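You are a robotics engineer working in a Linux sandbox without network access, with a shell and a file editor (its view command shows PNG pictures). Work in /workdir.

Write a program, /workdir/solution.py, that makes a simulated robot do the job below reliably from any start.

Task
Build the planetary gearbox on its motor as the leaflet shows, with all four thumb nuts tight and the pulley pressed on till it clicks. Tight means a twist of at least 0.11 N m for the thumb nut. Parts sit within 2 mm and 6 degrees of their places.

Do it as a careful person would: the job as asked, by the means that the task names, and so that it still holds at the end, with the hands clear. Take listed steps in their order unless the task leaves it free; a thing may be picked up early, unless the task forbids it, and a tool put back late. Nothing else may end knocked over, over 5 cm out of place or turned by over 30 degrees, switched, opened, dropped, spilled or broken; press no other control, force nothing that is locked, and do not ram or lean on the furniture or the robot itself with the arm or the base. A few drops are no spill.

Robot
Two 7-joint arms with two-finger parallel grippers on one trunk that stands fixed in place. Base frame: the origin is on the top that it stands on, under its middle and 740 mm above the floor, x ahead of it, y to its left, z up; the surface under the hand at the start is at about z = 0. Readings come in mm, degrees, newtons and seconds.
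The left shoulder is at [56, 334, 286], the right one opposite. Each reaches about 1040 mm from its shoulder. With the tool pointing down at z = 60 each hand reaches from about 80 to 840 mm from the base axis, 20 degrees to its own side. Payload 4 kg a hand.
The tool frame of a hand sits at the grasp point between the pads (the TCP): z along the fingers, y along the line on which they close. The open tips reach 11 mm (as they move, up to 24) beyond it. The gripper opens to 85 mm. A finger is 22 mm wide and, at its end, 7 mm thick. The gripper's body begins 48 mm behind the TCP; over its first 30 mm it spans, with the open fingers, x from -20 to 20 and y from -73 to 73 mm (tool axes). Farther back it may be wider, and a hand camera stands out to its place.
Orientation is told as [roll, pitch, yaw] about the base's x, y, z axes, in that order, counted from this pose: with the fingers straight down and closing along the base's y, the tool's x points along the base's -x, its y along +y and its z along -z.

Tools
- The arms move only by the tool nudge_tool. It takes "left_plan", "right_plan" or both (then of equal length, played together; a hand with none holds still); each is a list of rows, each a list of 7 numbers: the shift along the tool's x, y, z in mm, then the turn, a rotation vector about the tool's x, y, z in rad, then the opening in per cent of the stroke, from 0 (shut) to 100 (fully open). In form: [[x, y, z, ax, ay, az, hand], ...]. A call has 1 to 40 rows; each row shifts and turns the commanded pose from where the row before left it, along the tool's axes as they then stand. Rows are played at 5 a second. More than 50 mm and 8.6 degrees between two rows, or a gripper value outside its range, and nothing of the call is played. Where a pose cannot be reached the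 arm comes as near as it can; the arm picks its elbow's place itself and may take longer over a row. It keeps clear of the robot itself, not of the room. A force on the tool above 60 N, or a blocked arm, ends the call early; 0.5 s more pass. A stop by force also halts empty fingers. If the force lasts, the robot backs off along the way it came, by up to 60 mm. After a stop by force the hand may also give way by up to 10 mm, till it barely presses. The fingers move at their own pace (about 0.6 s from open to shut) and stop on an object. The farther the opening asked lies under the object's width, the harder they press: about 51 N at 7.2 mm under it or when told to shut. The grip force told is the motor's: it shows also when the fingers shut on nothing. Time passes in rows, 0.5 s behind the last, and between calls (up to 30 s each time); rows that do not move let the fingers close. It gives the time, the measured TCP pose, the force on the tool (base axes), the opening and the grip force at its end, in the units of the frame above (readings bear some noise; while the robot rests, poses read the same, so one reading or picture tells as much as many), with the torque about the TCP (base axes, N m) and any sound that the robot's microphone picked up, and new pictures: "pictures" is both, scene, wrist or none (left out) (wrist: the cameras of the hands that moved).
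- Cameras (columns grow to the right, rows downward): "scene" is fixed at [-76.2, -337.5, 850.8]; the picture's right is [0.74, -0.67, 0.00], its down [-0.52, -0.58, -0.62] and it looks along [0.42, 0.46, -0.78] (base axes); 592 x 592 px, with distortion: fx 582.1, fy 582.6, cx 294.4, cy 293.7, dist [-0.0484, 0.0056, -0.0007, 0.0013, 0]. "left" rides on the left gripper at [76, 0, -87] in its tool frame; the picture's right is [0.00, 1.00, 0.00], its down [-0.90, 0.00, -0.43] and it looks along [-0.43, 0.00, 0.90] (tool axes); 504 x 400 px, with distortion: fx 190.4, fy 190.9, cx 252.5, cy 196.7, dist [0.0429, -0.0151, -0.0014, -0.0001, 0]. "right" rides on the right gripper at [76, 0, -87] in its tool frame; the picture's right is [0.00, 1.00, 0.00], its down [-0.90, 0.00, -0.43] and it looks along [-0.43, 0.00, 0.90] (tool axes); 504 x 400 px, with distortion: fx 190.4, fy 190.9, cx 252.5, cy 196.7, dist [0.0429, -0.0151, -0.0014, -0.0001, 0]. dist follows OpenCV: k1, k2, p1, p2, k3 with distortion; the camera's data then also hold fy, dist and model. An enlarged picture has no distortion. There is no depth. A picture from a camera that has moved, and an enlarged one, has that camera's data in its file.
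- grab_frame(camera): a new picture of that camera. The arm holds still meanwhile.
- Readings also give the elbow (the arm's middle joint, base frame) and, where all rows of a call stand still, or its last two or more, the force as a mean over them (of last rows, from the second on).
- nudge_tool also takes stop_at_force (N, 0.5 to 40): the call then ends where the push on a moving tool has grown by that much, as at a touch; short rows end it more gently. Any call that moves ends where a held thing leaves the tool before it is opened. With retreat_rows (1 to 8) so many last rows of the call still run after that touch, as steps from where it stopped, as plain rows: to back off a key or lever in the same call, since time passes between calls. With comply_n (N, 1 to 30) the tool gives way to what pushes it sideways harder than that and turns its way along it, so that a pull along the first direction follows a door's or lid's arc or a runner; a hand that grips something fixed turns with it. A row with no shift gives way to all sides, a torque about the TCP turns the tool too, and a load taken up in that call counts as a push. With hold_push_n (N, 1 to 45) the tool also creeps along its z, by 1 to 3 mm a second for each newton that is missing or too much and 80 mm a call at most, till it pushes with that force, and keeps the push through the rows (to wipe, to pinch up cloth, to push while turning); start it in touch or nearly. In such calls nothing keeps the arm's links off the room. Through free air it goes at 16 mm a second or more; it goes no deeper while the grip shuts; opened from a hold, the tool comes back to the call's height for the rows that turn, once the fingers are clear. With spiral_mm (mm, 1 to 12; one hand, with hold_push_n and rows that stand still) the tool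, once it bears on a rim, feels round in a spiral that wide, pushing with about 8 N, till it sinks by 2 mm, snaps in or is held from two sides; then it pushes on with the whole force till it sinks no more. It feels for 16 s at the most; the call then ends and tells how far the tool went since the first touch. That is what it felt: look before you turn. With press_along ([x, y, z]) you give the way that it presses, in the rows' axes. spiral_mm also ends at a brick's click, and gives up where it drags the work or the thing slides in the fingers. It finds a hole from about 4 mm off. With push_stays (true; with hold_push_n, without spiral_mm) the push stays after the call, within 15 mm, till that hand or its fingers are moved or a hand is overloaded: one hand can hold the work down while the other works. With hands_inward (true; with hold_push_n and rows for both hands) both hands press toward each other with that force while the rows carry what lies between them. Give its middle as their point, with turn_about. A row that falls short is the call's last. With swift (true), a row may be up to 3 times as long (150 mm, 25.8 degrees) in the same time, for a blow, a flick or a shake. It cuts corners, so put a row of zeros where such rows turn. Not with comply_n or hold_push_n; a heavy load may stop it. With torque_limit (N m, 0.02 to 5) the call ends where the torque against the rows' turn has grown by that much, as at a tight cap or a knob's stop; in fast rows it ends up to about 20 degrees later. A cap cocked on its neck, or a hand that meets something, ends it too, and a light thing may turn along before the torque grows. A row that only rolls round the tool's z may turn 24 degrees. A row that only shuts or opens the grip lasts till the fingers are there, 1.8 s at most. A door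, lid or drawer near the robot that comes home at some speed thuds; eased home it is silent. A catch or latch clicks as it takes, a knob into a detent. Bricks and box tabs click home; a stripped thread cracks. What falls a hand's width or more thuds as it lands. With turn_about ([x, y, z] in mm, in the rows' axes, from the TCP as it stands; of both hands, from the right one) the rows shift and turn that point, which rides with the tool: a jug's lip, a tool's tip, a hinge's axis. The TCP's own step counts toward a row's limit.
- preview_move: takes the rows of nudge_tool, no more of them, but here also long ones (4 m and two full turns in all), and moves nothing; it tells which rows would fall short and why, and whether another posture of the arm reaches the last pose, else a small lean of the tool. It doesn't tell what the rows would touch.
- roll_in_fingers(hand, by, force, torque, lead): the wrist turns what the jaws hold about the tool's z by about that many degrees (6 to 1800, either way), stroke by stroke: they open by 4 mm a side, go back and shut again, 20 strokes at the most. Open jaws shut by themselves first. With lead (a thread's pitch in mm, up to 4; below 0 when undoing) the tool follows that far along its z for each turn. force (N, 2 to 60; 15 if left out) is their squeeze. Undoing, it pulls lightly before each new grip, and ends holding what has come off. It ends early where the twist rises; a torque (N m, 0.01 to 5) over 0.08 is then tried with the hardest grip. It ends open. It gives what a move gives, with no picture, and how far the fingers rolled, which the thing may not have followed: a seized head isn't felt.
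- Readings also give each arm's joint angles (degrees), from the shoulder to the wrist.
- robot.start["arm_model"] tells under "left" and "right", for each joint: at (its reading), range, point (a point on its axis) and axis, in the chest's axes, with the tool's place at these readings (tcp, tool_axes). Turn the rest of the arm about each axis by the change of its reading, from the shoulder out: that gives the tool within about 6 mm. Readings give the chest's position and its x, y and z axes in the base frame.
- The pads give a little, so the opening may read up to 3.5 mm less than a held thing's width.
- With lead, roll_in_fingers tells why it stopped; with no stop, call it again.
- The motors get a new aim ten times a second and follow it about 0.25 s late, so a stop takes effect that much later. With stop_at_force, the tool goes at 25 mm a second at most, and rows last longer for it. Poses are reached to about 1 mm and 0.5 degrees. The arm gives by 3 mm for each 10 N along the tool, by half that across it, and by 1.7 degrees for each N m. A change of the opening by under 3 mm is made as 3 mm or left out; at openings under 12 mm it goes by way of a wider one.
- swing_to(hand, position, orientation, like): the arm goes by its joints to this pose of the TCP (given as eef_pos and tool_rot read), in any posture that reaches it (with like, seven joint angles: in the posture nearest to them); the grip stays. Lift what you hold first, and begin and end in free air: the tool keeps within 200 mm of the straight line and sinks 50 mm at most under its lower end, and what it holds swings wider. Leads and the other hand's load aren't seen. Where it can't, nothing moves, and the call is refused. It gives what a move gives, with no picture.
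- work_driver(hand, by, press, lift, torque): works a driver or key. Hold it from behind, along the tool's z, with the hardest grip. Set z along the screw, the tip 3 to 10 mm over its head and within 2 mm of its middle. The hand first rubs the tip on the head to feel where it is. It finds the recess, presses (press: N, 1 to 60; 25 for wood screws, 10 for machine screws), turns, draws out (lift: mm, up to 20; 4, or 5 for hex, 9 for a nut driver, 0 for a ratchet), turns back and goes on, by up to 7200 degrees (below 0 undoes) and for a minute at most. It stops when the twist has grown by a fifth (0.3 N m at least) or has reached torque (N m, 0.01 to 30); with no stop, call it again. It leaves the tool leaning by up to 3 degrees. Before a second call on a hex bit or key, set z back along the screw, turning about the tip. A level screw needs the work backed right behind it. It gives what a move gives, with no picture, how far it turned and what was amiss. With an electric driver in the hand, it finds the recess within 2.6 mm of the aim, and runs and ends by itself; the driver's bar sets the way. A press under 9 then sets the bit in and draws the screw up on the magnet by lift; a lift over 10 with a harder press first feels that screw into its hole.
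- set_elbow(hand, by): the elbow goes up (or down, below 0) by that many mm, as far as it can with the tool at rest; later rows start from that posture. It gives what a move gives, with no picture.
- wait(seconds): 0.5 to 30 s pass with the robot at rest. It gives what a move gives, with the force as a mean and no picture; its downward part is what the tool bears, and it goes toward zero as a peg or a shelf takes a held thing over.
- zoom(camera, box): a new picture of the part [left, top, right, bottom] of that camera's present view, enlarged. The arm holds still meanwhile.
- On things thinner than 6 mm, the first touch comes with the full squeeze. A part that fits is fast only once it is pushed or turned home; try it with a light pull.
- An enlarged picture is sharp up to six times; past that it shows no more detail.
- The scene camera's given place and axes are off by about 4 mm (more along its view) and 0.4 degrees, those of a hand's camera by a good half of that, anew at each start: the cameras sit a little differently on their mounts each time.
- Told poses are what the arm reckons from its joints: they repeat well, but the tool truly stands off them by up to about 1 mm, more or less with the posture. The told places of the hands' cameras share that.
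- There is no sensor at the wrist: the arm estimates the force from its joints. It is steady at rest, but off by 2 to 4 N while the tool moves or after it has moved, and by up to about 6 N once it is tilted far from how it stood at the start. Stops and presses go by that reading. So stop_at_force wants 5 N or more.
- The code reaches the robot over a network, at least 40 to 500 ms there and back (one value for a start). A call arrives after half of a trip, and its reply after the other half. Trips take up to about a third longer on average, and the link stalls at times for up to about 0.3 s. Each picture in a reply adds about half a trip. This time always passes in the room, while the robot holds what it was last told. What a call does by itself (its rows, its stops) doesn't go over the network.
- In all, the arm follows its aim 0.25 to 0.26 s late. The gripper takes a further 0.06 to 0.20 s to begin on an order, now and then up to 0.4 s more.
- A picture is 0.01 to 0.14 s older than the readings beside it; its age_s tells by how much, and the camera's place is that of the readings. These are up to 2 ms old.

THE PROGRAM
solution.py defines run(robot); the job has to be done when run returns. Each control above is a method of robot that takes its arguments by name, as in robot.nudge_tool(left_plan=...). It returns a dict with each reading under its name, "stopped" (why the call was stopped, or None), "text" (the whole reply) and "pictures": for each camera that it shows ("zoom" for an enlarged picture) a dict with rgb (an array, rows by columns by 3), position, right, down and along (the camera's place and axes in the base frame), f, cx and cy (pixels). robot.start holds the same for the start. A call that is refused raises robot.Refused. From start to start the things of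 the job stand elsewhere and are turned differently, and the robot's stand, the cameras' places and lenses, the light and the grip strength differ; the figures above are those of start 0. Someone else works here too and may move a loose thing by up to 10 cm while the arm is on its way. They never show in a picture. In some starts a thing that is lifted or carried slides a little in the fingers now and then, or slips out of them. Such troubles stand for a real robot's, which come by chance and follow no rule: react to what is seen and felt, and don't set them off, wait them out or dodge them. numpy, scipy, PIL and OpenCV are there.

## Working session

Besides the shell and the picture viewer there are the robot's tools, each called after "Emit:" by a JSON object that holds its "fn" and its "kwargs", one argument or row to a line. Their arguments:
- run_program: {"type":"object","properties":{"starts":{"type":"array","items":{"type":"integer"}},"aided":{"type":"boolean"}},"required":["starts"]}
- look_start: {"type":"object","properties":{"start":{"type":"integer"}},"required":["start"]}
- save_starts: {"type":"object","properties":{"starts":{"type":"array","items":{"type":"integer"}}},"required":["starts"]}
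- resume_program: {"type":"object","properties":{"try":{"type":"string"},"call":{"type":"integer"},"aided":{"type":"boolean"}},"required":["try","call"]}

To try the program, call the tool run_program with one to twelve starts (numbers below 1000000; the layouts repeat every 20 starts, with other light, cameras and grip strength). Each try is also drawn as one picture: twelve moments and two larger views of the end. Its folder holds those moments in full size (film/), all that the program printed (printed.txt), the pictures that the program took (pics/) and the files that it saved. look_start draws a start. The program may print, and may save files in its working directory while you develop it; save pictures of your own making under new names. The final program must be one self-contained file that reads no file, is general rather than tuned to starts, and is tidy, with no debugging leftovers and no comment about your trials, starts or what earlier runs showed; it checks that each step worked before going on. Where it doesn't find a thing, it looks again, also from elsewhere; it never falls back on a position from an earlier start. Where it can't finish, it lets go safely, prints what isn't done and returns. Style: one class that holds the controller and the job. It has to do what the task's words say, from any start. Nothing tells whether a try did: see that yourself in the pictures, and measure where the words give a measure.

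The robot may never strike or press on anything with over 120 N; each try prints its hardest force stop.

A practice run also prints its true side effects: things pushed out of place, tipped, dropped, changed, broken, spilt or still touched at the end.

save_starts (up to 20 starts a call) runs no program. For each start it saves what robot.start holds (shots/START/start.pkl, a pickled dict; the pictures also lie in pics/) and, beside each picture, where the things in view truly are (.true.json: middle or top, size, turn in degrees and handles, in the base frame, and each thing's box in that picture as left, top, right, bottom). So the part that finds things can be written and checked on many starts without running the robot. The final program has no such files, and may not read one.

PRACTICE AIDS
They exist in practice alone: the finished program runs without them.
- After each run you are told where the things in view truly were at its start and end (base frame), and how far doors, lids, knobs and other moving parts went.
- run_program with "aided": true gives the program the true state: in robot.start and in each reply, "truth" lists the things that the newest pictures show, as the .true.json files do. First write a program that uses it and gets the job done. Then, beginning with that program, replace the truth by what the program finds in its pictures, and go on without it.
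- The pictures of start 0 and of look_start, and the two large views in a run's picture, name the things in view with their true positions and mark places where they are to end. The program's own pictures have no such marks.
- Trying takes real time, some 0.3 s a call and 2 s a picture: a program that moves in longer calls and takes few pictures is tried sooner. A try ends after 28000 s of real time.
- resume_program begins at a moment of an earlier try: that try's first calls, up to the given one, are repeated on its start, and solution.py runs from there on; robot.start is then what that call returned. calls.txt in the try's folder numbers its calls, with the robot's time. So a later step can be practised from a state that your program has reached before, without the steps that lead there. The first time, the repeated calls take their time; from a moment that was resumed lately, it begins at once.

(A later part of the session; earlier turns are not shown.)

```bash
cd /workdir/dev; ls; wc -l src/*; cat src/0_head.py src/1_motion.py
```

```text
base.py
cal13l.npy
cal13r.npy
debug.py
dims.py
e1.py
e2.py
e3.py
ed.py
fit0.py
geo.py
lib.py
m.png
mk.py
mont.py
src
src_020
sum.sh
t1.py
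t10.py
t11.py
t12.py
t13.py
t14.py
t15.py
t16.py
t17.py
t18.py
t19.py
t2.py
t3.py
t4.py
t5.py
t6.py
t7.py
t8.py
t9.py
x1.py
x2.py
x3.py
x4.py
x5.py
x6.py
  187 src/0_head.py
  265 src/1_motion.py
  298 src/2_vision.py
  274 src/3_look.py
  460 src/4_job.py
 1484 total
"""Builds the planetary gearbox on its motor, in the order of the leaflet.

Lengths are in mm and angles in degrees. A pose is a rotation R and a place t in the base
frame; a part's own frame has its origin in the middle of its underside.
"""
from contextlib import suppress
from itertools import product
from types import SimpleNamespace as Record

import cv2
import numpy as np
from scipy import ndimage
from scipy.spatial.transform import Rotation

UP = np.array([0.0, 0.0, 1.0])
SIDE = {"left": 1, "right": -1}
DOWN = np.diag([-1.0, 1.0, -1.0])       # the tool's axes at roll, pitch and yaw 0


def turn(axis, angle):
    return Rotation.from_euler(axis, angle, degrees=True).as_matrix()


def wrap(angle, period=360):
    return (angle + period / 2) % period - period / 2


def yaw_of(R):
    """The heading of a frame's x or, if the frame leans much, of its z."""
    x, y, _ = R[:, 0 if abs(R[2, 2]) > .94 else 2]
    return np.degrees(np.arctan2(y, x))


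def tilt_of(R):
    return np.degrees(np.arccos(np.clip(R[2, 2], -1, 1)))


def upright(thing):
    return thing.R[2, 2] > .94


def polar(radius, angle):
    angle = np.radians(angle)
    return np.stack([radius * np.cos(angle), radius * np.sin(angle)], -1)


def disc(radius):
    size = 2 * int(round(radius)) + 1
    return cv2.getStructuringElement(cv2.MORPH_ELLIPSE, (size, size))


# A shape is a list of bodies: (is it cut away, its level outlines from the bottom up).

def lathe(profile, at=(0, 0), cut=False):
    n = int(np.clip(6 * max(r for r, _ in profile), 24, 96))
    return cut, [np.c_[polar(r, np.arange(n) * 360 / n) + at, np.full(n, z)] for r, z in profile]


def prism(outline, bottom, top, cut=False):
    return cut, [np.c_[outline, np.full(len(outline), z)] for z in (bottom, top)]


def slab(half_x, half_y, corner):
    inner = np.array([half_x - corner, half_y - corner])
    return np.concatenate([polar(corner, a + np.linspace(0, 90, 7)) + np.sign(polar(1, a + 45)) * inner
                           for a in (0, 90, 180, 270)])


def teeth(count, flank):
    """Outline of a gear from the radii and half widths along one tooth's flank."""
    tooth = [(r, -np.degrees(w / r)) for r, w in flank] + [(r, np.degrees(w / r)) for r, w in flank[::-1]]
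    return np.array([polar(r, a + 360 * k / count) for k in range(count) for r, a in tooth])


STUDS = np.array([(24, 24), (-24, -24), (-24, 24), (24, -24)])
PINS = polar(15.75, np.array([0, 120, 240]))
GEAR_BORE = lathe([(2.7, 0), (2.7, 16.3), (3.2, 16.8)], cut=True)
SHAPES = {
    "motor": [prism(slab(30, 52, 4), 0, 4), prism(slab(21, 21, 4), 4, 45), prism(slab(30, 30, 6), 45, 50),
              lathe([(8.3, 50), (8.3, 55.5), (7.8, 56)]), lathe([(2.4, 56), (2.4, 71.2), (1.4, 72.4)]),
              *[lathe([(2.5, 50), (2.5, 95), (1, 97)], at) for at in STUDS]],
    "sun": [prism(teeth(9, [(5.2, 1), (6.4, 1), (8, .15)]), .2, 9.6),
            lathe([(5.6, 10), (5.6, 16.4), (5.2, 16.8)]), GEAR_BORE],
    "carrier": [lathe([(21.5, 0), (21.5, 5.5)]), lathe([(8.8, 0), (8.8, 5.5)], cut=True),
                *[lathe([(2.5, 5.5), (2.5, 27), (1.5, 28)], at) for at in PINS]],
    "ring": [prism(slab(30, 30, 6), 0, 17), lathe([(26.5, 16), (26.5, 17)], cut=True),
             lathe([(23.3, 0), (23.3, 16)], cut=True),
             *[lathe([(2.75, 0), (2.75, 16), (3.7, 17)], at, True) for at in STUDS]],
    "planet": [prism(teeth(12, [(7.1, .6), (9, .6), (10.3, .2)]), 0, 9.6),
               lathe([(6.55, 10), (6.55, 16.4), (6.15, 16.8)]), GEAR_BORE],
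    "plate": [lathe([(21.5, 0), (21.5, 5.5)]), lathe([(4, 5.5), (4, 32), (3, 33)]),
              *[lathe([(2.8, 0), (2.8, 5.5)], at, True) for at in PINS]],
    "cover": [prism(slab(30, 30, 6), 0, 23), lathe([(8, 12), (8, 16)], cut=True),
              lathe([(12.2, 16), (12.2, 22.2), (13, 23)], cut=True),
              *[lathe([(2.8, 0), (2.8, 22.2), (3.65, 23)], at, True) for at in STUDS]],
    "bearing": [lathe([(12, 0), (12, 6.7), (11.7, 7)]), lathe([(4.2, 0), (4.2, 7)], cut=True),
                *[lathe([(radius, z)]) for radius in (6, 10.5) for z in (0, 7)]],
    "nut": [lathe([(4.8, 0), (4.8, 4)]), lathe([(9.85, 4.4), (9.85, 11.6), (9.3, 12.5)]),
            lathe([(3.3, 0), (3.3, 12.5)], cut=True)],
    "pulley": [lathe([(6, 0), (6, 2.1)]), lathe([(4.2, 0), (4.2, 14)], cut=True),
               lathe([(12.9, 2.1), (12.9, 2.8), (11.4, 3.7), (11.4, 16.4), (12.9, 17.3), (12.9, 18.1)])],
    "stand": [lathe([(26, 0), (26, 4)]), lathe([(8, 4), (8, 18)])],
    "finger": [prism(slab(11, 3.25, .5) + [0, 3.25], 0, 38), prism(slab(7.5, 6.6, .5) + [0, 6.6], 6, 44),
               prism(slab(19, 15, .5) + [0, 16], 44, 80)],
}

# Colours, as ranges of log(red / green), log(green / blue) and log brightness, less the table's.
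RED = (.45, 9), (-9, .2), (-9, 9)
GREEN = (-9, -.35), (-.1, 9), (-9, 9)
BLUE = (-9, -.3), (-9, -.5), (-9, 9)
ORANGE = (.24, .7), (.3, 9), (-9, 9)
YELLOW = (-.15, .15), (.25, 9), (-9, 9)
BRASS = (-.15, .3), (.12, .75), (-9, 9)
GLARE = (-.35, .15), (-.45, .75), (.25, 9)
PALE = (-.3, -.04), (-.45, -.11), (-.15, 9)
GREY = (-.4, -.03), (-.55, -.1), (-9, 9)
SLATE = (-.4, -.05), (-.55, -.12), (-9, -.3)
BLACK = (-.4, .15), (-.55, .1), (-9, -.9)

ANY = -9, 9


def records(fields, rows):
    return {name: Record(**dict(zip(fields.split(), values))) for name, *values in rows}


# count: how many there are; period: the turn that leaves it looking the same (0 if round);
# radius, height: its bulk; rest: how high it lies at the start; face: radius and height of a circle
# that bears its colour; eye: how much brighter its middle is than that; least: merit of a true find.
KINDS = records("count period radius height rest face eye least colours", [
    ("motor", 1, 180, 42, 97, 0, (20, 50), ANY, .35, [GREY, BLACK]),
    ("sun", 1, 40, 8.4, 17, 0, (4.5, 17), ANY, .28, [YELLOW]),
    ("carrier", 1, 120, 21.5, 28, 0, (19.5, 5.5), ANY, .3, [BLUE]),
    ("ring", 1, 90, 34, 17, 0, (28.5, 17), ANY, .3, [PALE]),
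    ("planet", 3, 30, 10.6, 17, 0, (5, 17), ANY, .2, [RED]),
    ("plate", 1, 120, 21.5, 33, 0, (10, 5.5), ANY, .3, [GREEN]),
    ("cover", 1, 90, 34, 23, 0, (22, 23), ANY, .25, [ORANGE]),
    ("bearing", 1, 0, 12, 7, 11, (8.2, 7), (.3, 9), .22, [SLATE, BLACK]),
    ("nut", 4, 0, 10, 12.5, 0, (6.5, 12.5), ANY, .42, [BRASS, GLARE]),
    ("pulley", 1, 0, 13, 18.1, 0, (8.2, 18.1), (-.3, .3), .48, [SLATE, BLACK])])

# width: what a straight hand holds, its finger tips low above the part's underside; bulk, waist: what
# a tilted hand holds, and how high on the part; every: the steps in which the jaws can be turned round it.
GRIPS = records("width low bulk waist every", [
    ("sun", 11.2, 11, 16, 4.8, 5),
    ("carrier", 43, 1, 43, 2.7, 5),
    ("ring", 60, 4, 60, 8.5, 90),
    ("planet", 13, 12, 20.6, 4.8, 2.5),
    ("plate", 8, 14, 43, 2.7, 5),
    ("cover", 60, 7, 60, 11.5, 90),
    ("bearing", 24, 1, 24, 3.5, 5),
    ("nut", 20, 4, 20, 8.2, 5),
    ("pulley", 26, 1.5, 26, 10, 5)])

# Heights of a part's underside. entry: where it first meets the gearbox; at_least, enough: where it may be let
# go after some tries, and at once; stop: where it slides on no farther; seat: where it is home. push: the force
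# that it may take on the way; play: the turn by which it is tried again. A planet goes onto its pin, then into mesh.
FITS = records("entry at_least enough stop seat push play", [
    ("sun", 72.4, 70.8, 66, 56, 56, 20, 0),
    ("carrier", 73, 71.4, 55, 50, 50, 11, 0),
    ("ring", 97, 95.4, 55, 50, 50, 12, .8),
    ("planet", 78, 71, 71, 72, 56, 11, 2),
    ("mesh", 68.5, 69, 61, 56, 56, 15, 7),
    ("plate", 78, 77, 77, 73, 73, 12, 2),
    ("cover", 106, 104.4, 72, 67, 67, 12, .8),
    ("bearing", 106, 104.4, 103, 96, 83, 22, 0),
    ("nut", 97, 96.2, 96.2, 94.5, 90, 9, 0),
    ("pulley", 106, 104.4, 100, 96, 90, 20, 0)])

# The opening with which the finger tips press a part home, how hard, and by how much they wriggle it.
PRESSES = records("opening firm wriggle", [
    ("sun", 0, 25, 0), ("planet", 8.5, 20, 9), ("plate", 0, 20, 2), ("bearing", 12.5, 50, 0), ("pulley", 0, 50, 0)])

# Where a part meets a rim it is tried again, shifted along the tool's x and y and turned by its play.
TRIES = [(0, 0, 0), (.8, 0, 1), (-.8, 0, -1), (0, .8, -1), (0, -.8, 1), (1.6, 0, 0), (-1.6, 0, 0), (0, 0, 2), (0, 0, -2)]

# The leaflet's steps: a kind of part, and which of its places.
STEPS = [(name, number) for name in GRIPS for number in range(KINDS[name].count)]

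CRUISE = 190                            # the tool's height on its way between two places
HOVER = 150                             # and while it looks at the gearbox
OUTLOOKS = (310, 220), (345, 140), (260, 70)        # from where a hand surveys its half of the table
TILTS = -42, 60                         # how far the tool can tilt close to the table
TIGHT = 16                              # the cost of a pose at which the hand would touch something
SWEEP = 80                              # how far a part is pushed out of a corner
MAP_CELL = 4                            # the map of the table top that is free of tall things
MAP_X, MAP_Y = np.arange(-200, 800, MAP_CELL), np.arange(-800, 800, MAP_CELL)


class Gearbox:
    """Controller and job: finds the parts, then takes and seats them one by one."""

    def __init__(self, robot):
        self.robot, self.reply = robot, robot.start
        self.models = {name: self.make_model(bodies) for name, bodies in SHAPES.items()}
        self.aim = {hand: self.tool(hand) for hand in SIDE}
        self.opening = {hand: min(85, self.reply[hand + "_width"]) for hand in SIDE}
        self.camera = {}
        for hand in SIDE:
            picture = self.reply["pictures"][hand]
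            self.camera[hand] = Record(**vars(self.within(self.tool(hand), self.camera_pose(picture))),
                                       f=picture["f"], centre=np.array([picture["cx"], picture["cy"]]),
                                       size=np.array(picture["rgb"].shape[1::-1]), error=np.zeros(6), looks=1,
                                       wood=None)
        self.motor = None               # as the survey saw it
        self.motor_for = {}             # as each hand reckons it
        self.loose, self.fixed = [], []
        self.built = []                 # in the motor's frame
        self.held = None                # in the frame of the working hand
        self.working = None
        self.lost_at = None             # where a part was last missed
        self.clicked = False
        self.felt = False               # whether the last part was felt to go home
        self.tooth = 0                  # the direction of one of the ring gear's teeth
        self.open_map = np.zeros((len(MAP_X), len(MAP_Y)), bool)
        self.room = None

    def note(self, *words):
        print(*words)

    # ------------------------------------------------------------------ poses and moves

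    @staticmethod
    def onto(frame, thing):
        """A thing's pose, given in a frame, in that frame's parent."""
        return Record(**{**vars(thing), "R": frame.R @ thing.R, "t": frame.t + frame.R @ thing.t})

    @staticmethod
    def within(frame, thing):
        return Record(**{**vars(thing), "R": frame.R.T @ thing.R, "t": (thing.t - frame.t) @ frame.R})

    @staticmethod
    def raised(pose, by):
        return Record(**{**vars(pose), "t": pose.t + by * UP})

    @staticmethod
    def pointing(heading, tilt=0):
        """The tool's axes, fingers down, with its camera toward a heading and tilted up."""
        return turn("z", heading) @ np.diag([1.0, -1, -1]) @ turn("y", tilt)

    @staticmethod
    def tip(width):
        """How far the finger tips reach beyond the TCP at an opening."""
        return np.sqrt(57.15 ** 2 - (width / 2 - 5.7) ** 2) - 32.9

    @staticmethod
    def middle(thing):
        return thing.t + thing.R[:, 2] * KINDS[thing.kind].height / 2

    def outline(self, thing):
        return self.models[thing.kind].points @ thing.R.T + thing.t

    def resting(self, name, R, spot):
        """A part that is turned by R and lies on a spot, with its middle above that."""
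        part = Record(kind=name, R=R, t=np.zeros(3))
        part.t = spot - np.r_[self.middle(part)[:2], self.outline(part)[:, 2].min()]
        return part

    def tool(self, hand):
        return Record(R=turn("xyz", self.reply[hand + "_tool_rot"]) @ DOWN, t=np.array(self.reply[hand + "_eef_pos"]))

    def fingers(self, hand):
        width = self.reply[hand + "_width"]
        return [self.onto(self.tool(hand), Record(kind="finger", R=np.diag([-side, side, -1.0]),
                                                  t=np.array([0, side * width / 2, self.tip(width)])))
                for side in (1, -1)]

    @staticmethod
    def joints(hand, pose):
        """Joint angles for a pose with the elbow straight above the arm's line, or None."""
        side, upper, fore = SIDE[hand], 420.8, 314.4
        wrist = pose.t - 309.5 * pose.R[:, 2] - [60, 330 * side, 286]
        span = np.linalg.norm(wrist)
        bend = (span ** 2 - upper ** 2 - fore ** 2) / (2 * upper * fore)
        if abs(bend) > 1:
            return None
        elbow, swing = np.arccos(bend), np.degrees(np.arctan2(wrist[1], wrist[0]))
        shoulder = np.degrees(np.arccos(wrist[2] / span) - np.arctan2(fore * np.sin(elbow), upper + fore * bend))
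        forearm = turn("z", swing) @ turn("y", shoulder + np.degrees(elbow))
        rest = forearm.T @ pose.R @ turn("z", 180)
        a, b, c = np.degrees([np.arctan2(rest[1, 2], rest[0, 2]), np.arccos(np.clip(rest[2, 2], -1, 1)),
                              np.arctan2(rest[2, 1], -rest[2, 0])])
        return np.array([-side * swing, shoulder, 0, np.degrees(elbow), side * a, b, side * c])

    def rows(self, hand, pose, step):
        """Rows that lead straight from the commanded pose to another."""
        start = self.aim[hand]
        twist = Rotation.from_matrix(start.R.T @ pose.R).as_rotvec()
        n = int(max(1, np.ceil(np.linalg.norm(pose.t - start.t) / step), np.ceil(np.linalg.norm(twist) / .1)))
        return [[*map(float, (pose.t - start.t) / n @ start.R @ Rotation.from_rotvec(twist * i / n).as_matrix()),
                 *map(float, twist / n), self.opening[hand] / .85] for i in range(n)]

    def arrived(self, hand, pose):
        """Tells whether a move ended at its pose; breaks off where the held part is gone."""
        reached = not self.reply["stopped"] and np.linalg.norm(self.tool(hand).t - pose.t) < 35
        self.aim[hand] = pose if reached else self.tool(hand)
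        self.clicked |= "snap" in self.reply.get("heard", "")
        if self.held and hand == self.working and self.reply[hand + "_width"] < self.held.width - 3.5:
            self.held, self.lost_at = None, self.tool(hand).t
            raise InterruptedError("the part has left the fingers")
        return reached

    def move(self, hand, pose, step=25, **options):
        """Goes straight to a pose, and tells whether it got there."""
        start, rows = self.aim[hand], self.rows(hand, pose, step)
        for i in range(0, len(rows), 40):
            self.reply = self.robot.nudge_tool(**{hand + "_plan": rows[i:i + 40]}, **options)
            if self.reply["stopped"]:
                break
        reached = self.arrived(hand, pose)
        if "row's line" in (self.reply["stopped"] or ""):       # after a touch the command stays on its line
            way = pose.t - start.t
            share = np.clip((self.aim[hand].t - start.t) @ way / (way @ way + 1e-9), 0, 1)
            twist = Rotation.from_matrix(start.R.T @ pose.R).as_rotvec()
            self.aim[hand] = Record(R=start.R @ Rotation.from_rotvec(share * twist).as_matrix(), t=start.t + share * way)
        return reached

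    def grip(self, hand, opening):
        self.opening[hand] = float(np.clip(opening, 0, 85))
        self.reply = self.robot.nudge_tool(**{hand + "_plan": 2 * self.rows(hand, self.aim[hand], 1)})
        self.arrived(hand, self.aim[hand])
        return self.reply[hand + "_width"]

    def rise(self, hand, height=CRUISE, **options):
        """Straight up to a height, unless the tool is there already."""
        lack = height - self.aim[hand].t[2]
        return lack < 1 or self.move(hand, self.raised(self.aim[hand], lack), **options)

    def swing(self, hand, pose):
        """Goes by the joints to a pose in free air."""
        joints = self.joints(hand, pose)
        if joints is None:
            return False
        try:
            self.reply = self.robot.swing_to(
                hand=hand, position=pose.t.tolist(), like=np.clip(joints, -175, 175).tolist(),
                orientation=Rotation.from_matrix(pose.R @ DOWN).as_euler("xyz", degrees=True).tolist())
        except self.robot.Refused:
            return False
        return self.arrived(hand, pose)

    def parking(self, hand):
        """The way into the parking place: straight back, so that the elbow does not swing outward."""
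        return [Record(R=self.pointing(0), t=np.array([x, 325.0 * SIDE[hand], z])) for x, z in ((330, 400), (170, 450))]

    def park(self, hand):
        self.rise(hand)
        for pose in self.parking(hand):
            self.swing(hand, pose)
        self.working = None

    def travel(self, hand, pose, height=CRUISE):
        """Brings the tool above a pose, with the other arm out of the way."""
        if self.working != hand:
            if self.working:
                self.park(self.working)
            self.working = hand
            self.swing(hand, self.parking(hand)[0])
        above = self.raised(pose, max(0, height - pose.t[2]))
        now = self.aim[hand]
        if np.linalg.norm((now.t - above.t)[:2]) < 15 and tilt_of(now.R.T @ pose.R) < 5 \
                and abs(yaw_of(now.R.T @ pose.R)) < 10:
            return self.move(hand, above)
        self.rise(hand)
        halfway = Record(R=self.pointing(-30 * SIDE[hand]), t=np.array([330.0, 150 * SIDE[hand], 300]))
        return self.swing(hand, above) or not self.reply["stopped"] and self.swing(hand, halfway) and self.swing(hand, above)

    # ------------------------------------------------------------------ room for the hand

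    def hand_points(self, opening, width):
        """Points on the hand in the tool's frame, and how far each should keep from things."""
        half, tip = opening / 2, self.tip(width)
        boxes = [((-11, 11), (half, half + 6.5), (tip - 38, tip), 2.8, 0),
                 ((-7.5, 7.5), (half + 6.5, half + 13.2), (tip - 44, tip - 6), 3.8, 0),
                 ((-20, 20), (half + 12, half + 31), (-60, tip - 44), 10, 2),
                 ((-20, 20), (0, 73), (-100, -60), 15, 4),
                 ((-54, 38), (0, 38), (-135, -82), 19, 4),
                 ((61, 105), (0, 22), (-121, -77), 15, 4),
                 ((-46, 80), (0, 46), (-172, -135), 25, 4),
                 ((-42, 42), (0, 42), (-350, -172), 30, 6)]
        points = []
        for *spans, step, margin in boxes:
            grid = np.stack(np.meshgrid(*(np.linspace(a, b, 1 + int(np.ceil((b - a) / step))) for a, b in spans)), -1)
            grid = grid.reshape(-1, 3)
            on_edge = np.isclose(grid[:, :, None], spans).any(2).sum(1) >= 2
            points.append(np.c_[grid, np.full(len(grid), margin)][on_edge | (grid[:, 2] == spans[2][1])])
        points = np.concatenate(points)
        points = np.r_[points, points * [1, -1, 1, 1]]
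        return points[:, :3], points[:, 3]

    def blocks(self, things):
        """Upright blocks that bound some things: middle, half sizes, radius, top and yaw."""
        blocks = []
        for thing in things:
            if upright(thing):
                blocks += [[*(thing.t + thing.R @ [x, y, 0])[:2], *sizes, thing.t[2] + top, yaw_of(thing.R)]
                           for x, y, *sizes, top in self.models[thing.kind].blocks]
            else:
                middle, points = self.middle(thing), self.outline(thing)
                blocks.append([*middle[:2], 99, 99, np.hypot(*(points - middle).T[:2]).max(), points[:, 2].max(), 0])
        return np.array(blocks)

    def robot_blocks(self, hand):
        """The trunk, the arms' feet and the parked hand, each with a margin round it."""
        side = SIDE[hand]
        posts = [(0, 0, 46, 100), (45, 0, 27, 112), (-10, 0, 27, 140), (-35, 0, 22, 240), (-70, 0, 35, 900),
                 (60, 330 * side, 46, 330), (60, -330 * side, 46, 900), (170, -325 * side, 75, 900)]
        return np.array([[x, y, 999, 999, r + 14, top + 14, 0] for x, y, r, top in posts])

    @staticmethod
    def distance(points, blocks, stretch=1):
        """Each point's distance from the nearest block, with heights stretched."""
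        dx, dy = points[:, :1] - blocks[:, 0], points[:, 1:2] - blocks[:, 1]
        cos, sin = polar(1, blocks[:, 6]).T
        level = np.maximum(np.maximum(abs(dx * cos + dy * sin) - blocks[:, 2], abs(dy * cos - dx * sin) - blocks[:, 3]),
                           np.hypot(dx, dy) - blocks[:, 4])
        return np.maximum(level, stretch * (points[:, 2:] - blocks[:, 5])).min(1)

    def room_at(self, points):
        """Each point's distance from the walls and from the leaflet, which leans back."""
        under = points[:, :2] - .5 * points[:, 2:] * self.motor.R[:2, 0]
        cells = np.rint((under - [MAP_X[0], MAP_Y[0]]) / MAP_CELL).astype(int)
        return self.room[tuple(np.clip(cells, 0, np.array(self.room.shape) - 1).T)]

    def clearance(self, pose, hand_points, blocks):
        """The least room that the hand has at a pose, and on its way down there."""
        points, margins = hand_points
        points = points @ pose.R.T + pose.t
        near = blocks[np.linalg.norm(blocks[:, :2] - pose.t[:2], axis=1) - blocks[:, 4] < 120 + 5 * tilt_of(DOWN @ pose.R)]
        stretch = np.where(margins > 0, 1, 6)[:, None]                      # finger tips may come low
        room = self.distance(points, near, stretch) if len(near) else np.full(len(points), 99.0)
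        room = np.where(margins > 0, np.minimum(room, points[:, 2]), room)
        return (np.minimum(room, self.room_at(points)) - margins).min()

    def strain(self, hand, pose):
        """How awkward the arm is at a pose and above it; infinite where it cannot get there."""
        worst = 0
        for lift in (0, 45, max(0, CRUISE - pose.t[2])):
            joints = self.joints(hand, self.raised(pose, lift))
            if joints is None or (abs(joints) > [120, 120, 1, 142, 100, 113, 160]).any() or joints[3] < 25 \
                    or joints[5] < 10:
                return np.inf
            worst = max(worst, (joints[6] / 130) ** 4 + (max(0, joints[3] - 132) / 10) ** 2
                        + (max(0, 70 - joints[3]) / 25) ** 2 + (max(0, -joints[0] - 25) / 25) ** 2
                        + (max(0, joints[5] - 95) / 10) ** 2)
        return worst

    def cost(self, hand, pose, hand_points, blocks):
        strain = self.strain(hand, pose)
        if strain == np.inf:
            return strain
        return strain + 12 * np.exp(-max(self.clearance(pose, hand_points, blocks), -20) / 2)
```

```bash
cd /workdir/dev; cat src/3_look.py
```

```text
    # ------------------------------------------------------------------ looking

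    @staticmethod
    def camera_pose(picture):
        axes = np.c_[picture["right"], picture["down"], picture["along"]]
        return Record(R=Rotation.from_matrix(axes).as_matrix(), t=np.array(picture["position"], float))

    def zoom(self, hand, box):
        picture = self.robot.zoom(camera=hand, box=[int(round(side)) for side in box])["pictures"]["zoom"]
        camera, told = self.camera[hand], self.camera_pose(picture)
        view = self.make_view(picture["rgb"], told.R, told.t, picture["f"], (picture["cx"], picture["cy"]))
        camera.looks += 1
        camera.t = camera.t + (self.within(self.tool(hand), told).t - camera.t) / camera.looks
        view.fingers, view.wood = self.fingers(hand), self.table_tone(view.rgb, camera.wood)
        if camera.wood is None:
            camera.wood = view.wood
        view.told, view.tool = told, Record(R=told.R @ camera.R.T, t=told.t - told.R @ camera.R.T @ camera.t)
        return self.mount(view, camera.error)

    @staticmethod
    def mount(view, error):
        """Corrects a view for how its camera sits off the told place."""
        view.t = view.told.t + view.told.R @ error[:3]
        view.R = view.told.R @ Rotation.from_rotvec(error[3:]).as_matrix()
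        return view

    def look(self, hand, point, radius):
        """An enlarged picture of what lies within a radius of a point."""
        camera = self.onto(self.tool(hand), self.camera[hand])
        half = camera.f * radius / max(50, (point - camera.t) @ camera.R[:, 2])
        half = np.clip(half, 33, 195) * np.array([504 / 396, 1])
        middle = np.clip(self.project(camera, point), half, camera.size - half)
        return self.zoom(hand, [*(middle - half), *(middle + half)])

    def assembly(self, hand):
        motor = self.motor_for.get(hand, self.motor)
        return [motor] + [self.onto(motor, part) for part in self.built]

    def survey(self, hand, x, y):
        """A plan of one side of the table from high up, or None; also maps where nothing tall stands."""
        if not self.travel(hand, Record(R=self.pointing(0), t=np.array([x, y * SIDE[hand], 380.0]))):
            return None
        boxes = [[248, 0, 456, 163], [52, 0, 260, 163]][::SIDE[hand]] + [[248, 135, 416, 267], [92, 135, 260, 267]]
        views = [self.zoom(hand, box) for box in boxes]          # first the one that surely shows the wood
        plan = self.from_above(views, self.aim[hand].t[:2] - [350, 450], self.aim[hand].t[:2] + [280, 450], 1)
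        pixels = self.project(plan, np.stack(np.meshgrid(MAP_X, MAP_Y, 0, indexing="ij"), -1)[:, :, 0])
        self.open_map |= cv2.remap(plan.open.astype(np.uint8), pixels.astype(np.float32), None, cv2.INTER_NEAREST) > 0
        free = self.open_map.copy()                              # by the robot, only walls bound the room
        free[MAP_X < 170] = free[abs(MAP_X - 200) < 70].any(0) | (abs(MAP_Y) < 390)
        self.room = MAP_CELL * (ndimage.distance_transform_edt(free) - ndimage.distance_transform_edt(~free))
        return plan

    def take_stock(self):
        """Surveys the table with both hands for the parts, and sets the motor's frame, its x away from the robot."""
        hands, found = sorted(SIDE, key=lambda hand: SIDE[hand] * self.tool(hand).t[1]), []
        for hand in hands:
            self.rise(hand, 390)
        for hand in hands:
            self.park(hand)
        for x, y in OUTLOOKS:
            for plan in filter(None, (self.survey(hand, x, y) for hand in hands)):
                found += self.detect(plan)
            self.loose = []
            for thing in sorted(found, key=lambda fit: KINDS[fit.kind].least - fit.merit):
                if all(np.linalg.norm((thing.t - other.t)[:2]) > 15 for other in self.loose):
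                    self.loose.append(thing)
            if not any(map(self.missing, KINDS)):
                break
        motors = [thing for thing in self.loose if thing.kind == "motor"]
        if not motors:
            raise RuntimeError("the motor is nowhere to be seen")
        self.motor = Record(kind="motor", R=turn("z", wrap(yaw_of(motors[0].R), 180)), t=motors[0].t)
        self.loose = [thing for thing in self.loose if thing.kind != "motor"]
        self.fixed = [Record(kind="stand", R=np.eye(3), t=thing.t * [1, 1, 0])
                      for thing in self.loose if thing.kind == "bearing"]

    def missing(self, name):
        return sum(thing.kind == name for thing in self.loose + self.built) < KINDS[name].count

    def calibrate(self, hand):
        """Looks at the motor from several sides and solves for its place and the camera's mount."""
        outward = np.degrees(np.arctan2(self.motor.t[1] - 330 * SIDE[hand], self.motor.t[0] - 60))
        motor, views = Record(kind="motor", R=self.motor.R, t=self.motor.t), []
        for side, height in ((-130, CRUISE), (-45, 145), (45, CRUISE), (130, 145)):
            pose = Record(R=self.pointing(outward + side), t=np.r_[motor.t[:2] - polar(12, outward + side), height])
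            if self.travel(hand, pose) and (height == CRUISE or self.move(hand, pose)):
                view = self.look(hand, motor.t + 55 * UP, 58)
                view.motor = self.refine([view], self.search([view], [motor], reach=15), rise=3)
                views.append(view)
        views = [view for view in views if view.motor.score > .25]
        if len(views) < 3:
            raise RuntimeError("the motor cannot be made out from nearby")
        motor.t = np.mean([view.motor.t for view in views], 0) * [1, 1, 0]
        solved, sigma = np.zeros(10), np.array([20, 20, .3, .1, 3, 3, 3, .005, .005, .005])
        for i, reach in enumerate((3, 3, 8, 6, 4, 3, 3, 2, 2)):
            rows = []
            for view in views:
                points, offsets, weights, slopes = self.match_edges(view, view.motor if i < 2 else motor, (), reach)
                if i < 2:
                    here = self.within(view.motor, Record(R=np.eye(3), t=points)).t @ motor.R.T + motor.t
                    offsets, points = offsets + ((points - here) * slopes).sum(1), here
                rows.append(np.c_[slopes, np.cross(points - motor.t, slopes)[:, 2], -slopes @ view.told.R,
                                  -np.cross(points - view.t, slopes) @ view.told.R, offsets, weights])
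            rows = np.concatenate(rows)
            step = self.solve(rows[:, :10], rows[:, 10], rows[:, 11], 99 if i < 2 else reach, solved, sigma)
            solved += step
            motor.t, motor.R = motor.t + step[:3], turn("z", np.degrees(step[3])) @ motor.R
            for view in views:
                before = Record(R=view.R, t=view.t)
                self.mount(view, solved[4:])
                view.motor = self.onto(view, self.within(before, view.motor))
        self.camera[hand].error, self.motor_for[hand] = solved[4:], motor
        return views

    def viewpoints(self, hand, point):
        """Poses of the tool, all round a point, from which its camera has a slanting view of it."""
        heading = np.degrees(np.arctan2(point[1] - 330 * SIDE[hand], point[0] - 60))
        hand_points, blocks, poses = self.hand_points(85, 85), self.surroundings(hand), []
        for side in range(0, 360, 30):
            for turned in (0, -60, 60, -120, 120):
                eye, R = point[:2] + polar(120 - point[2] / 2, heading + side), self.pointing(heading + turned)
                pose = Record(R=R, t=np.r_[eye - (R @ self.camera[hand].t)[:2], max(150, point[2] + 90)])
                camera = self.onto(pose, self.camera[hand])
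                across, down = (self.project(camera, point) - camera.centre) / camera.f
                if abs(across) < .9 and -.75 < down < (.05 if abs(across) < .6 else .6) \
                        and self.room_at(pose.t[None])[0] > 110 and self.cost(hand, pose, hand_points, blocks) < 4 \
                        and (point[2] > 50 or not self.hides(self.motor, point[None], camera.t)[0]):
                    poses.append(pose)
                    break
        return poses

    def circle(self, point, radius):
        """Pictures of a point from up to three sides, by the hand that can see it best."""
        poses = {hand: self.viewpoints(hand, point) for hand in SIDE}
        hand = max(SIDE, key=lambda hand: len(poses[hand]) + 2.5 * (hand == self.working))
        poses = [poses[hand][i] for i in sorted({len(poses[hand]) * k // 3 for k in range(3)}) if poses[hand]]
        return [self.look(hand, point, radius) for pose in poses if self.travel(hand, pose) and self.move(hand, pose)]

    def colour_share(self, views, thing):
        """How much of the thing's picture has the thing's colour."""
        shares = []
        for view in views:
            tones = self.tones(cv2.blur(view.rgb, (3, 3))[self.silhouette(view, thing)]) - view.wood
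            shares.append(self.tinted(tones, thing.kind).sum() / max(1, len(tones)))
        return np.mean(shares)

    def examine(self, name, point, reach):
        """Looks from several sides for a part that may lie any way up near a point, on the table or the gearbox."""
        views = self.circle(point, KINDS[name].radius + reach + 10)
        if len(views) < 2:
            return None
        others = self.assembly(self.working)
        alone = self.distance(point[None] * [1, 1, 0], self.blocks(others + self.loose + self.fixed))[0] > reach + 8
        lifts = np.arange(50, 108, 2) if point[2] > 50 else [0] if alone else np.arange(0, 25, 2)
        for view in views:
            for other in others:
                for pixel in np.rint(self.edges(view, other, others)[1]).astype(int).tolist():
                    cv2.circle(view.tensor, pixel, 2, (0, 0, 0), -1)
        part = self.tumble(views, name, point * [1, 1, 0], others, reach, lifts, 15)
        part.merit = part.score * self.colour_share(views, part)
        self.note("examine", name, point, "found", self.middle(part), tilt_of(part.R), yaw_of(part.R), part.score, part.merit, [view.n for view in views])
        if part.score < .25 or part.merit < .08:
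            return None
        if tilt_of(part.R) < 6:
            part.R = turn("z", yaw_of(part.R))
        return part

    def hiding_places(self, name):
        """Points where a missing part may be, each with the reach to search round it; the likeliest first."""
        spot, gearbox = self.lost_at, (self.motor.t + 80 * UP, 34)
        if spot is not None:
            if np.linalg.norm((spot - self.motor.t)[:2]) < 70 and spot[2] > 50:
                yield gearbox
            known = self.loose + self.assembly(self.working)[1:]
            view = self.look(self.working, spot * [1, 1, 0], 130)
            for point in self.traces(self.from_above([view], spot[:2] - 170, spot[:2] + 170, .6), name, known):
                yield point, 12
        for x, y in OUTLOOKS:
            for plan in filter(None, (self.survey(hand, x, y) for hand in SIDE)):
                for point in self.traces(plan, name, self.loose + self.assembly(self.working)[1:]):
                    yield point, 15
            if (x, y) == OUTLOOKS[0]:
                for angle in range(0, 360, 90):
                    yield self.motor.t + self.motor.R @ np.r_[polar(45, angle), 10], 30
                yield gearbox

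    def hunt(self, name):
        """Searches till a missing part is found or no place is left."""
        searched = []
        if self.working:
            self.rise(self.working, step=10)
            self.grip(self.working, 85)
        for point, reach in self.hiding_places(name):
            if reach > 15 or sum(np.linalg.norm(point - other) < 8 for other in searched) < 2:
                searched.append(point)
                part = self.examine(name, point, reach)
                if part and all(np.linalg.norm(self.middle(part) - self.middle(other)) > 12
                                for other in self.loose + self.assembly(self.working) if other.kind == name):
                    self.loose.append(part)
                    break
        self.lost_at = None

    def forget(self, part):
        """Strikes a part off the list, as it is no longer where it was."""
        self.loose, self.lost_at = [thing for thing in self.loose if thing is not part], self.middle(part)

    def check(self, hand, part, reach):
        """Takes a close look at a loose part; tells whether it lies about where and as it was thought to."""
        kind = KINDS[part.kind]
        view = self.look(hand, self.middle(part), kind.radius + reach + 12)
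        fit = self.locate(view, part, self.assembly(hand), reach, rise=.1, lean=.01 if tilt_of(part.R) < 1 else 2)
        tint = self.colour_share([view], fit)
        self.note("check", part.kind, fit.t, yaw_of(fit.R), fit.score, tint)
        if fit.score < (.36 if tilt_of(part.R) < 1 and part.t[2] < 20 else .22) or tint < .1:
            return False
        spin = wrap(yaw_of(part.R.T @ fit.R), kind.period or 360) - yaw_of(part.R.T @ fit.R)
        part.R, part.t = fit.R @ turn("z", spin), fit.t
        return True

    def check_hold(self, hand):
        """Measures how the part sits in the fingers; tells whether it is still there."""
        view = self.look(hand, self.middle(self.onto(self.tool(hand), self.held)), max(KINDS[self.held.kind].radius + 14, 40))
        tool = view.tool
        part = self.onto(tool, self.held)
        fit = self.refine([view], self.search([view], [part], reach=4), shift=2, rise=.2, lean=.5, spin=5)
        free = self.refine([view], fit, shift=5, rise=5, lean=5, spin=5)
        self.note("hold", part.kind, "moved", (fit.t - part.t) @ tool.R, "tilt", tilt_of(fit.R), "spin", yaw_of(fit.R @ part.R.T), fit.score,
                  "| free", (free.t - part.t) @ tool.R, tilt_of(free.R), free.score)
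        fit = self.within(tool, fit)
        self.held.R, self.held.t = fit.R, fit.t * [1, 0, 1]
        return fit.score > .2

    def view_gearbox(self, hand):
        """A picture of the gearbox, and the motor as it shows there."""
        motor, *built = self.assembly(hand)
        view = self.look(hand, motor.t + 75 * UP, 52)
        return view, self.refine([view], motor, built, shift=.5, rise=.1, spin=.3, reaches=(4, 3, 2))

    def inspect(self, hand, goal):
        """Where a part that should sit at a goal truly is, in the motor's frame; it may be stuck higher up."""
        (view, motor), kind = self.view_gearbox(hand), KINDS[goal.kind]
        others, fits = self.assembly(hand), []
        for height in np.arange(goal.t[2], FITS[goal.kind].entry + 4, 6):
            part = self.raised(self.onto(motor, goal), height - goal.t[2])
            found = self.search([view], self.spun(part) if kind.period < 90 else [part], others, 3)
            ray = found.t + kind.face[1] * UP - view.t
            found.t = found.t + ray * ((part.t - found.t)[:2] @ ray[:2]) / (ray[:2] @ ray[:2] + 20)
            fits.append(self.within(motor, self.refine([view], found, others, shift=.5, rise=2, lean=1.5)))
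        self.note("   fits", [(round(float(fit.t[2]), 1), round(float(fit.score), 2)) for fit in fits])
        return max(fits, key=lambda fit: fit.score)

    def measure(self, part):
        """Measures afresh the place and turn of a part that is built in, and returns the picture."""
        hand = self.working
        view, motor = self.view_gearbox(hand)
        others = [motor] + [self.onto(motor, other) for other in self.built if other is not part] \
            + [thing for thing in self.loose if thing.t[2] > 40]
        fit = self.within(motor, self.refine([view], self.onto(motor, part), others, shift=.7, rise=.05, spin=4))
        self.note("measure", part.kind, fit.t, yaw_of(fit.R), fit.score)
        if fit.score > .3:
            part.R, part.t = fit.R, fit.t
        return view, motor

    def tooth_phase(self, ring):
        """The direction of one of the ring gear's teeth, from the stripes that they make."""
        (view, motor), angles = self.measure(ring), np.arange(0, 360, 1.0)
        circle = (np.c_[polar(24.8, angles), np.full(360, 16.5)] + ring.t) @ motor.R.T + motor.t
        pixels = self.project(view, circle).astype(np.float32)
        shade = cv2.remap(self.tones(view.rgb)[..., 2], pixels[None, :, 0], pixels[None, :, 1], cv2.INTER_LINEAR)[0]
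        stripes = np.clip(shade - ndimage.uniform_filter1d(shade, 11, mode="wrap"), -.2, .2)
        wave = (stripes * np.exp(33j * np.radians(angles))).mean()
        self.note("ring teeth", np.degrees(np.angle(wave)) / 33, abs(wave))
        return np.degrees(np.angle(wave)) / 33
```

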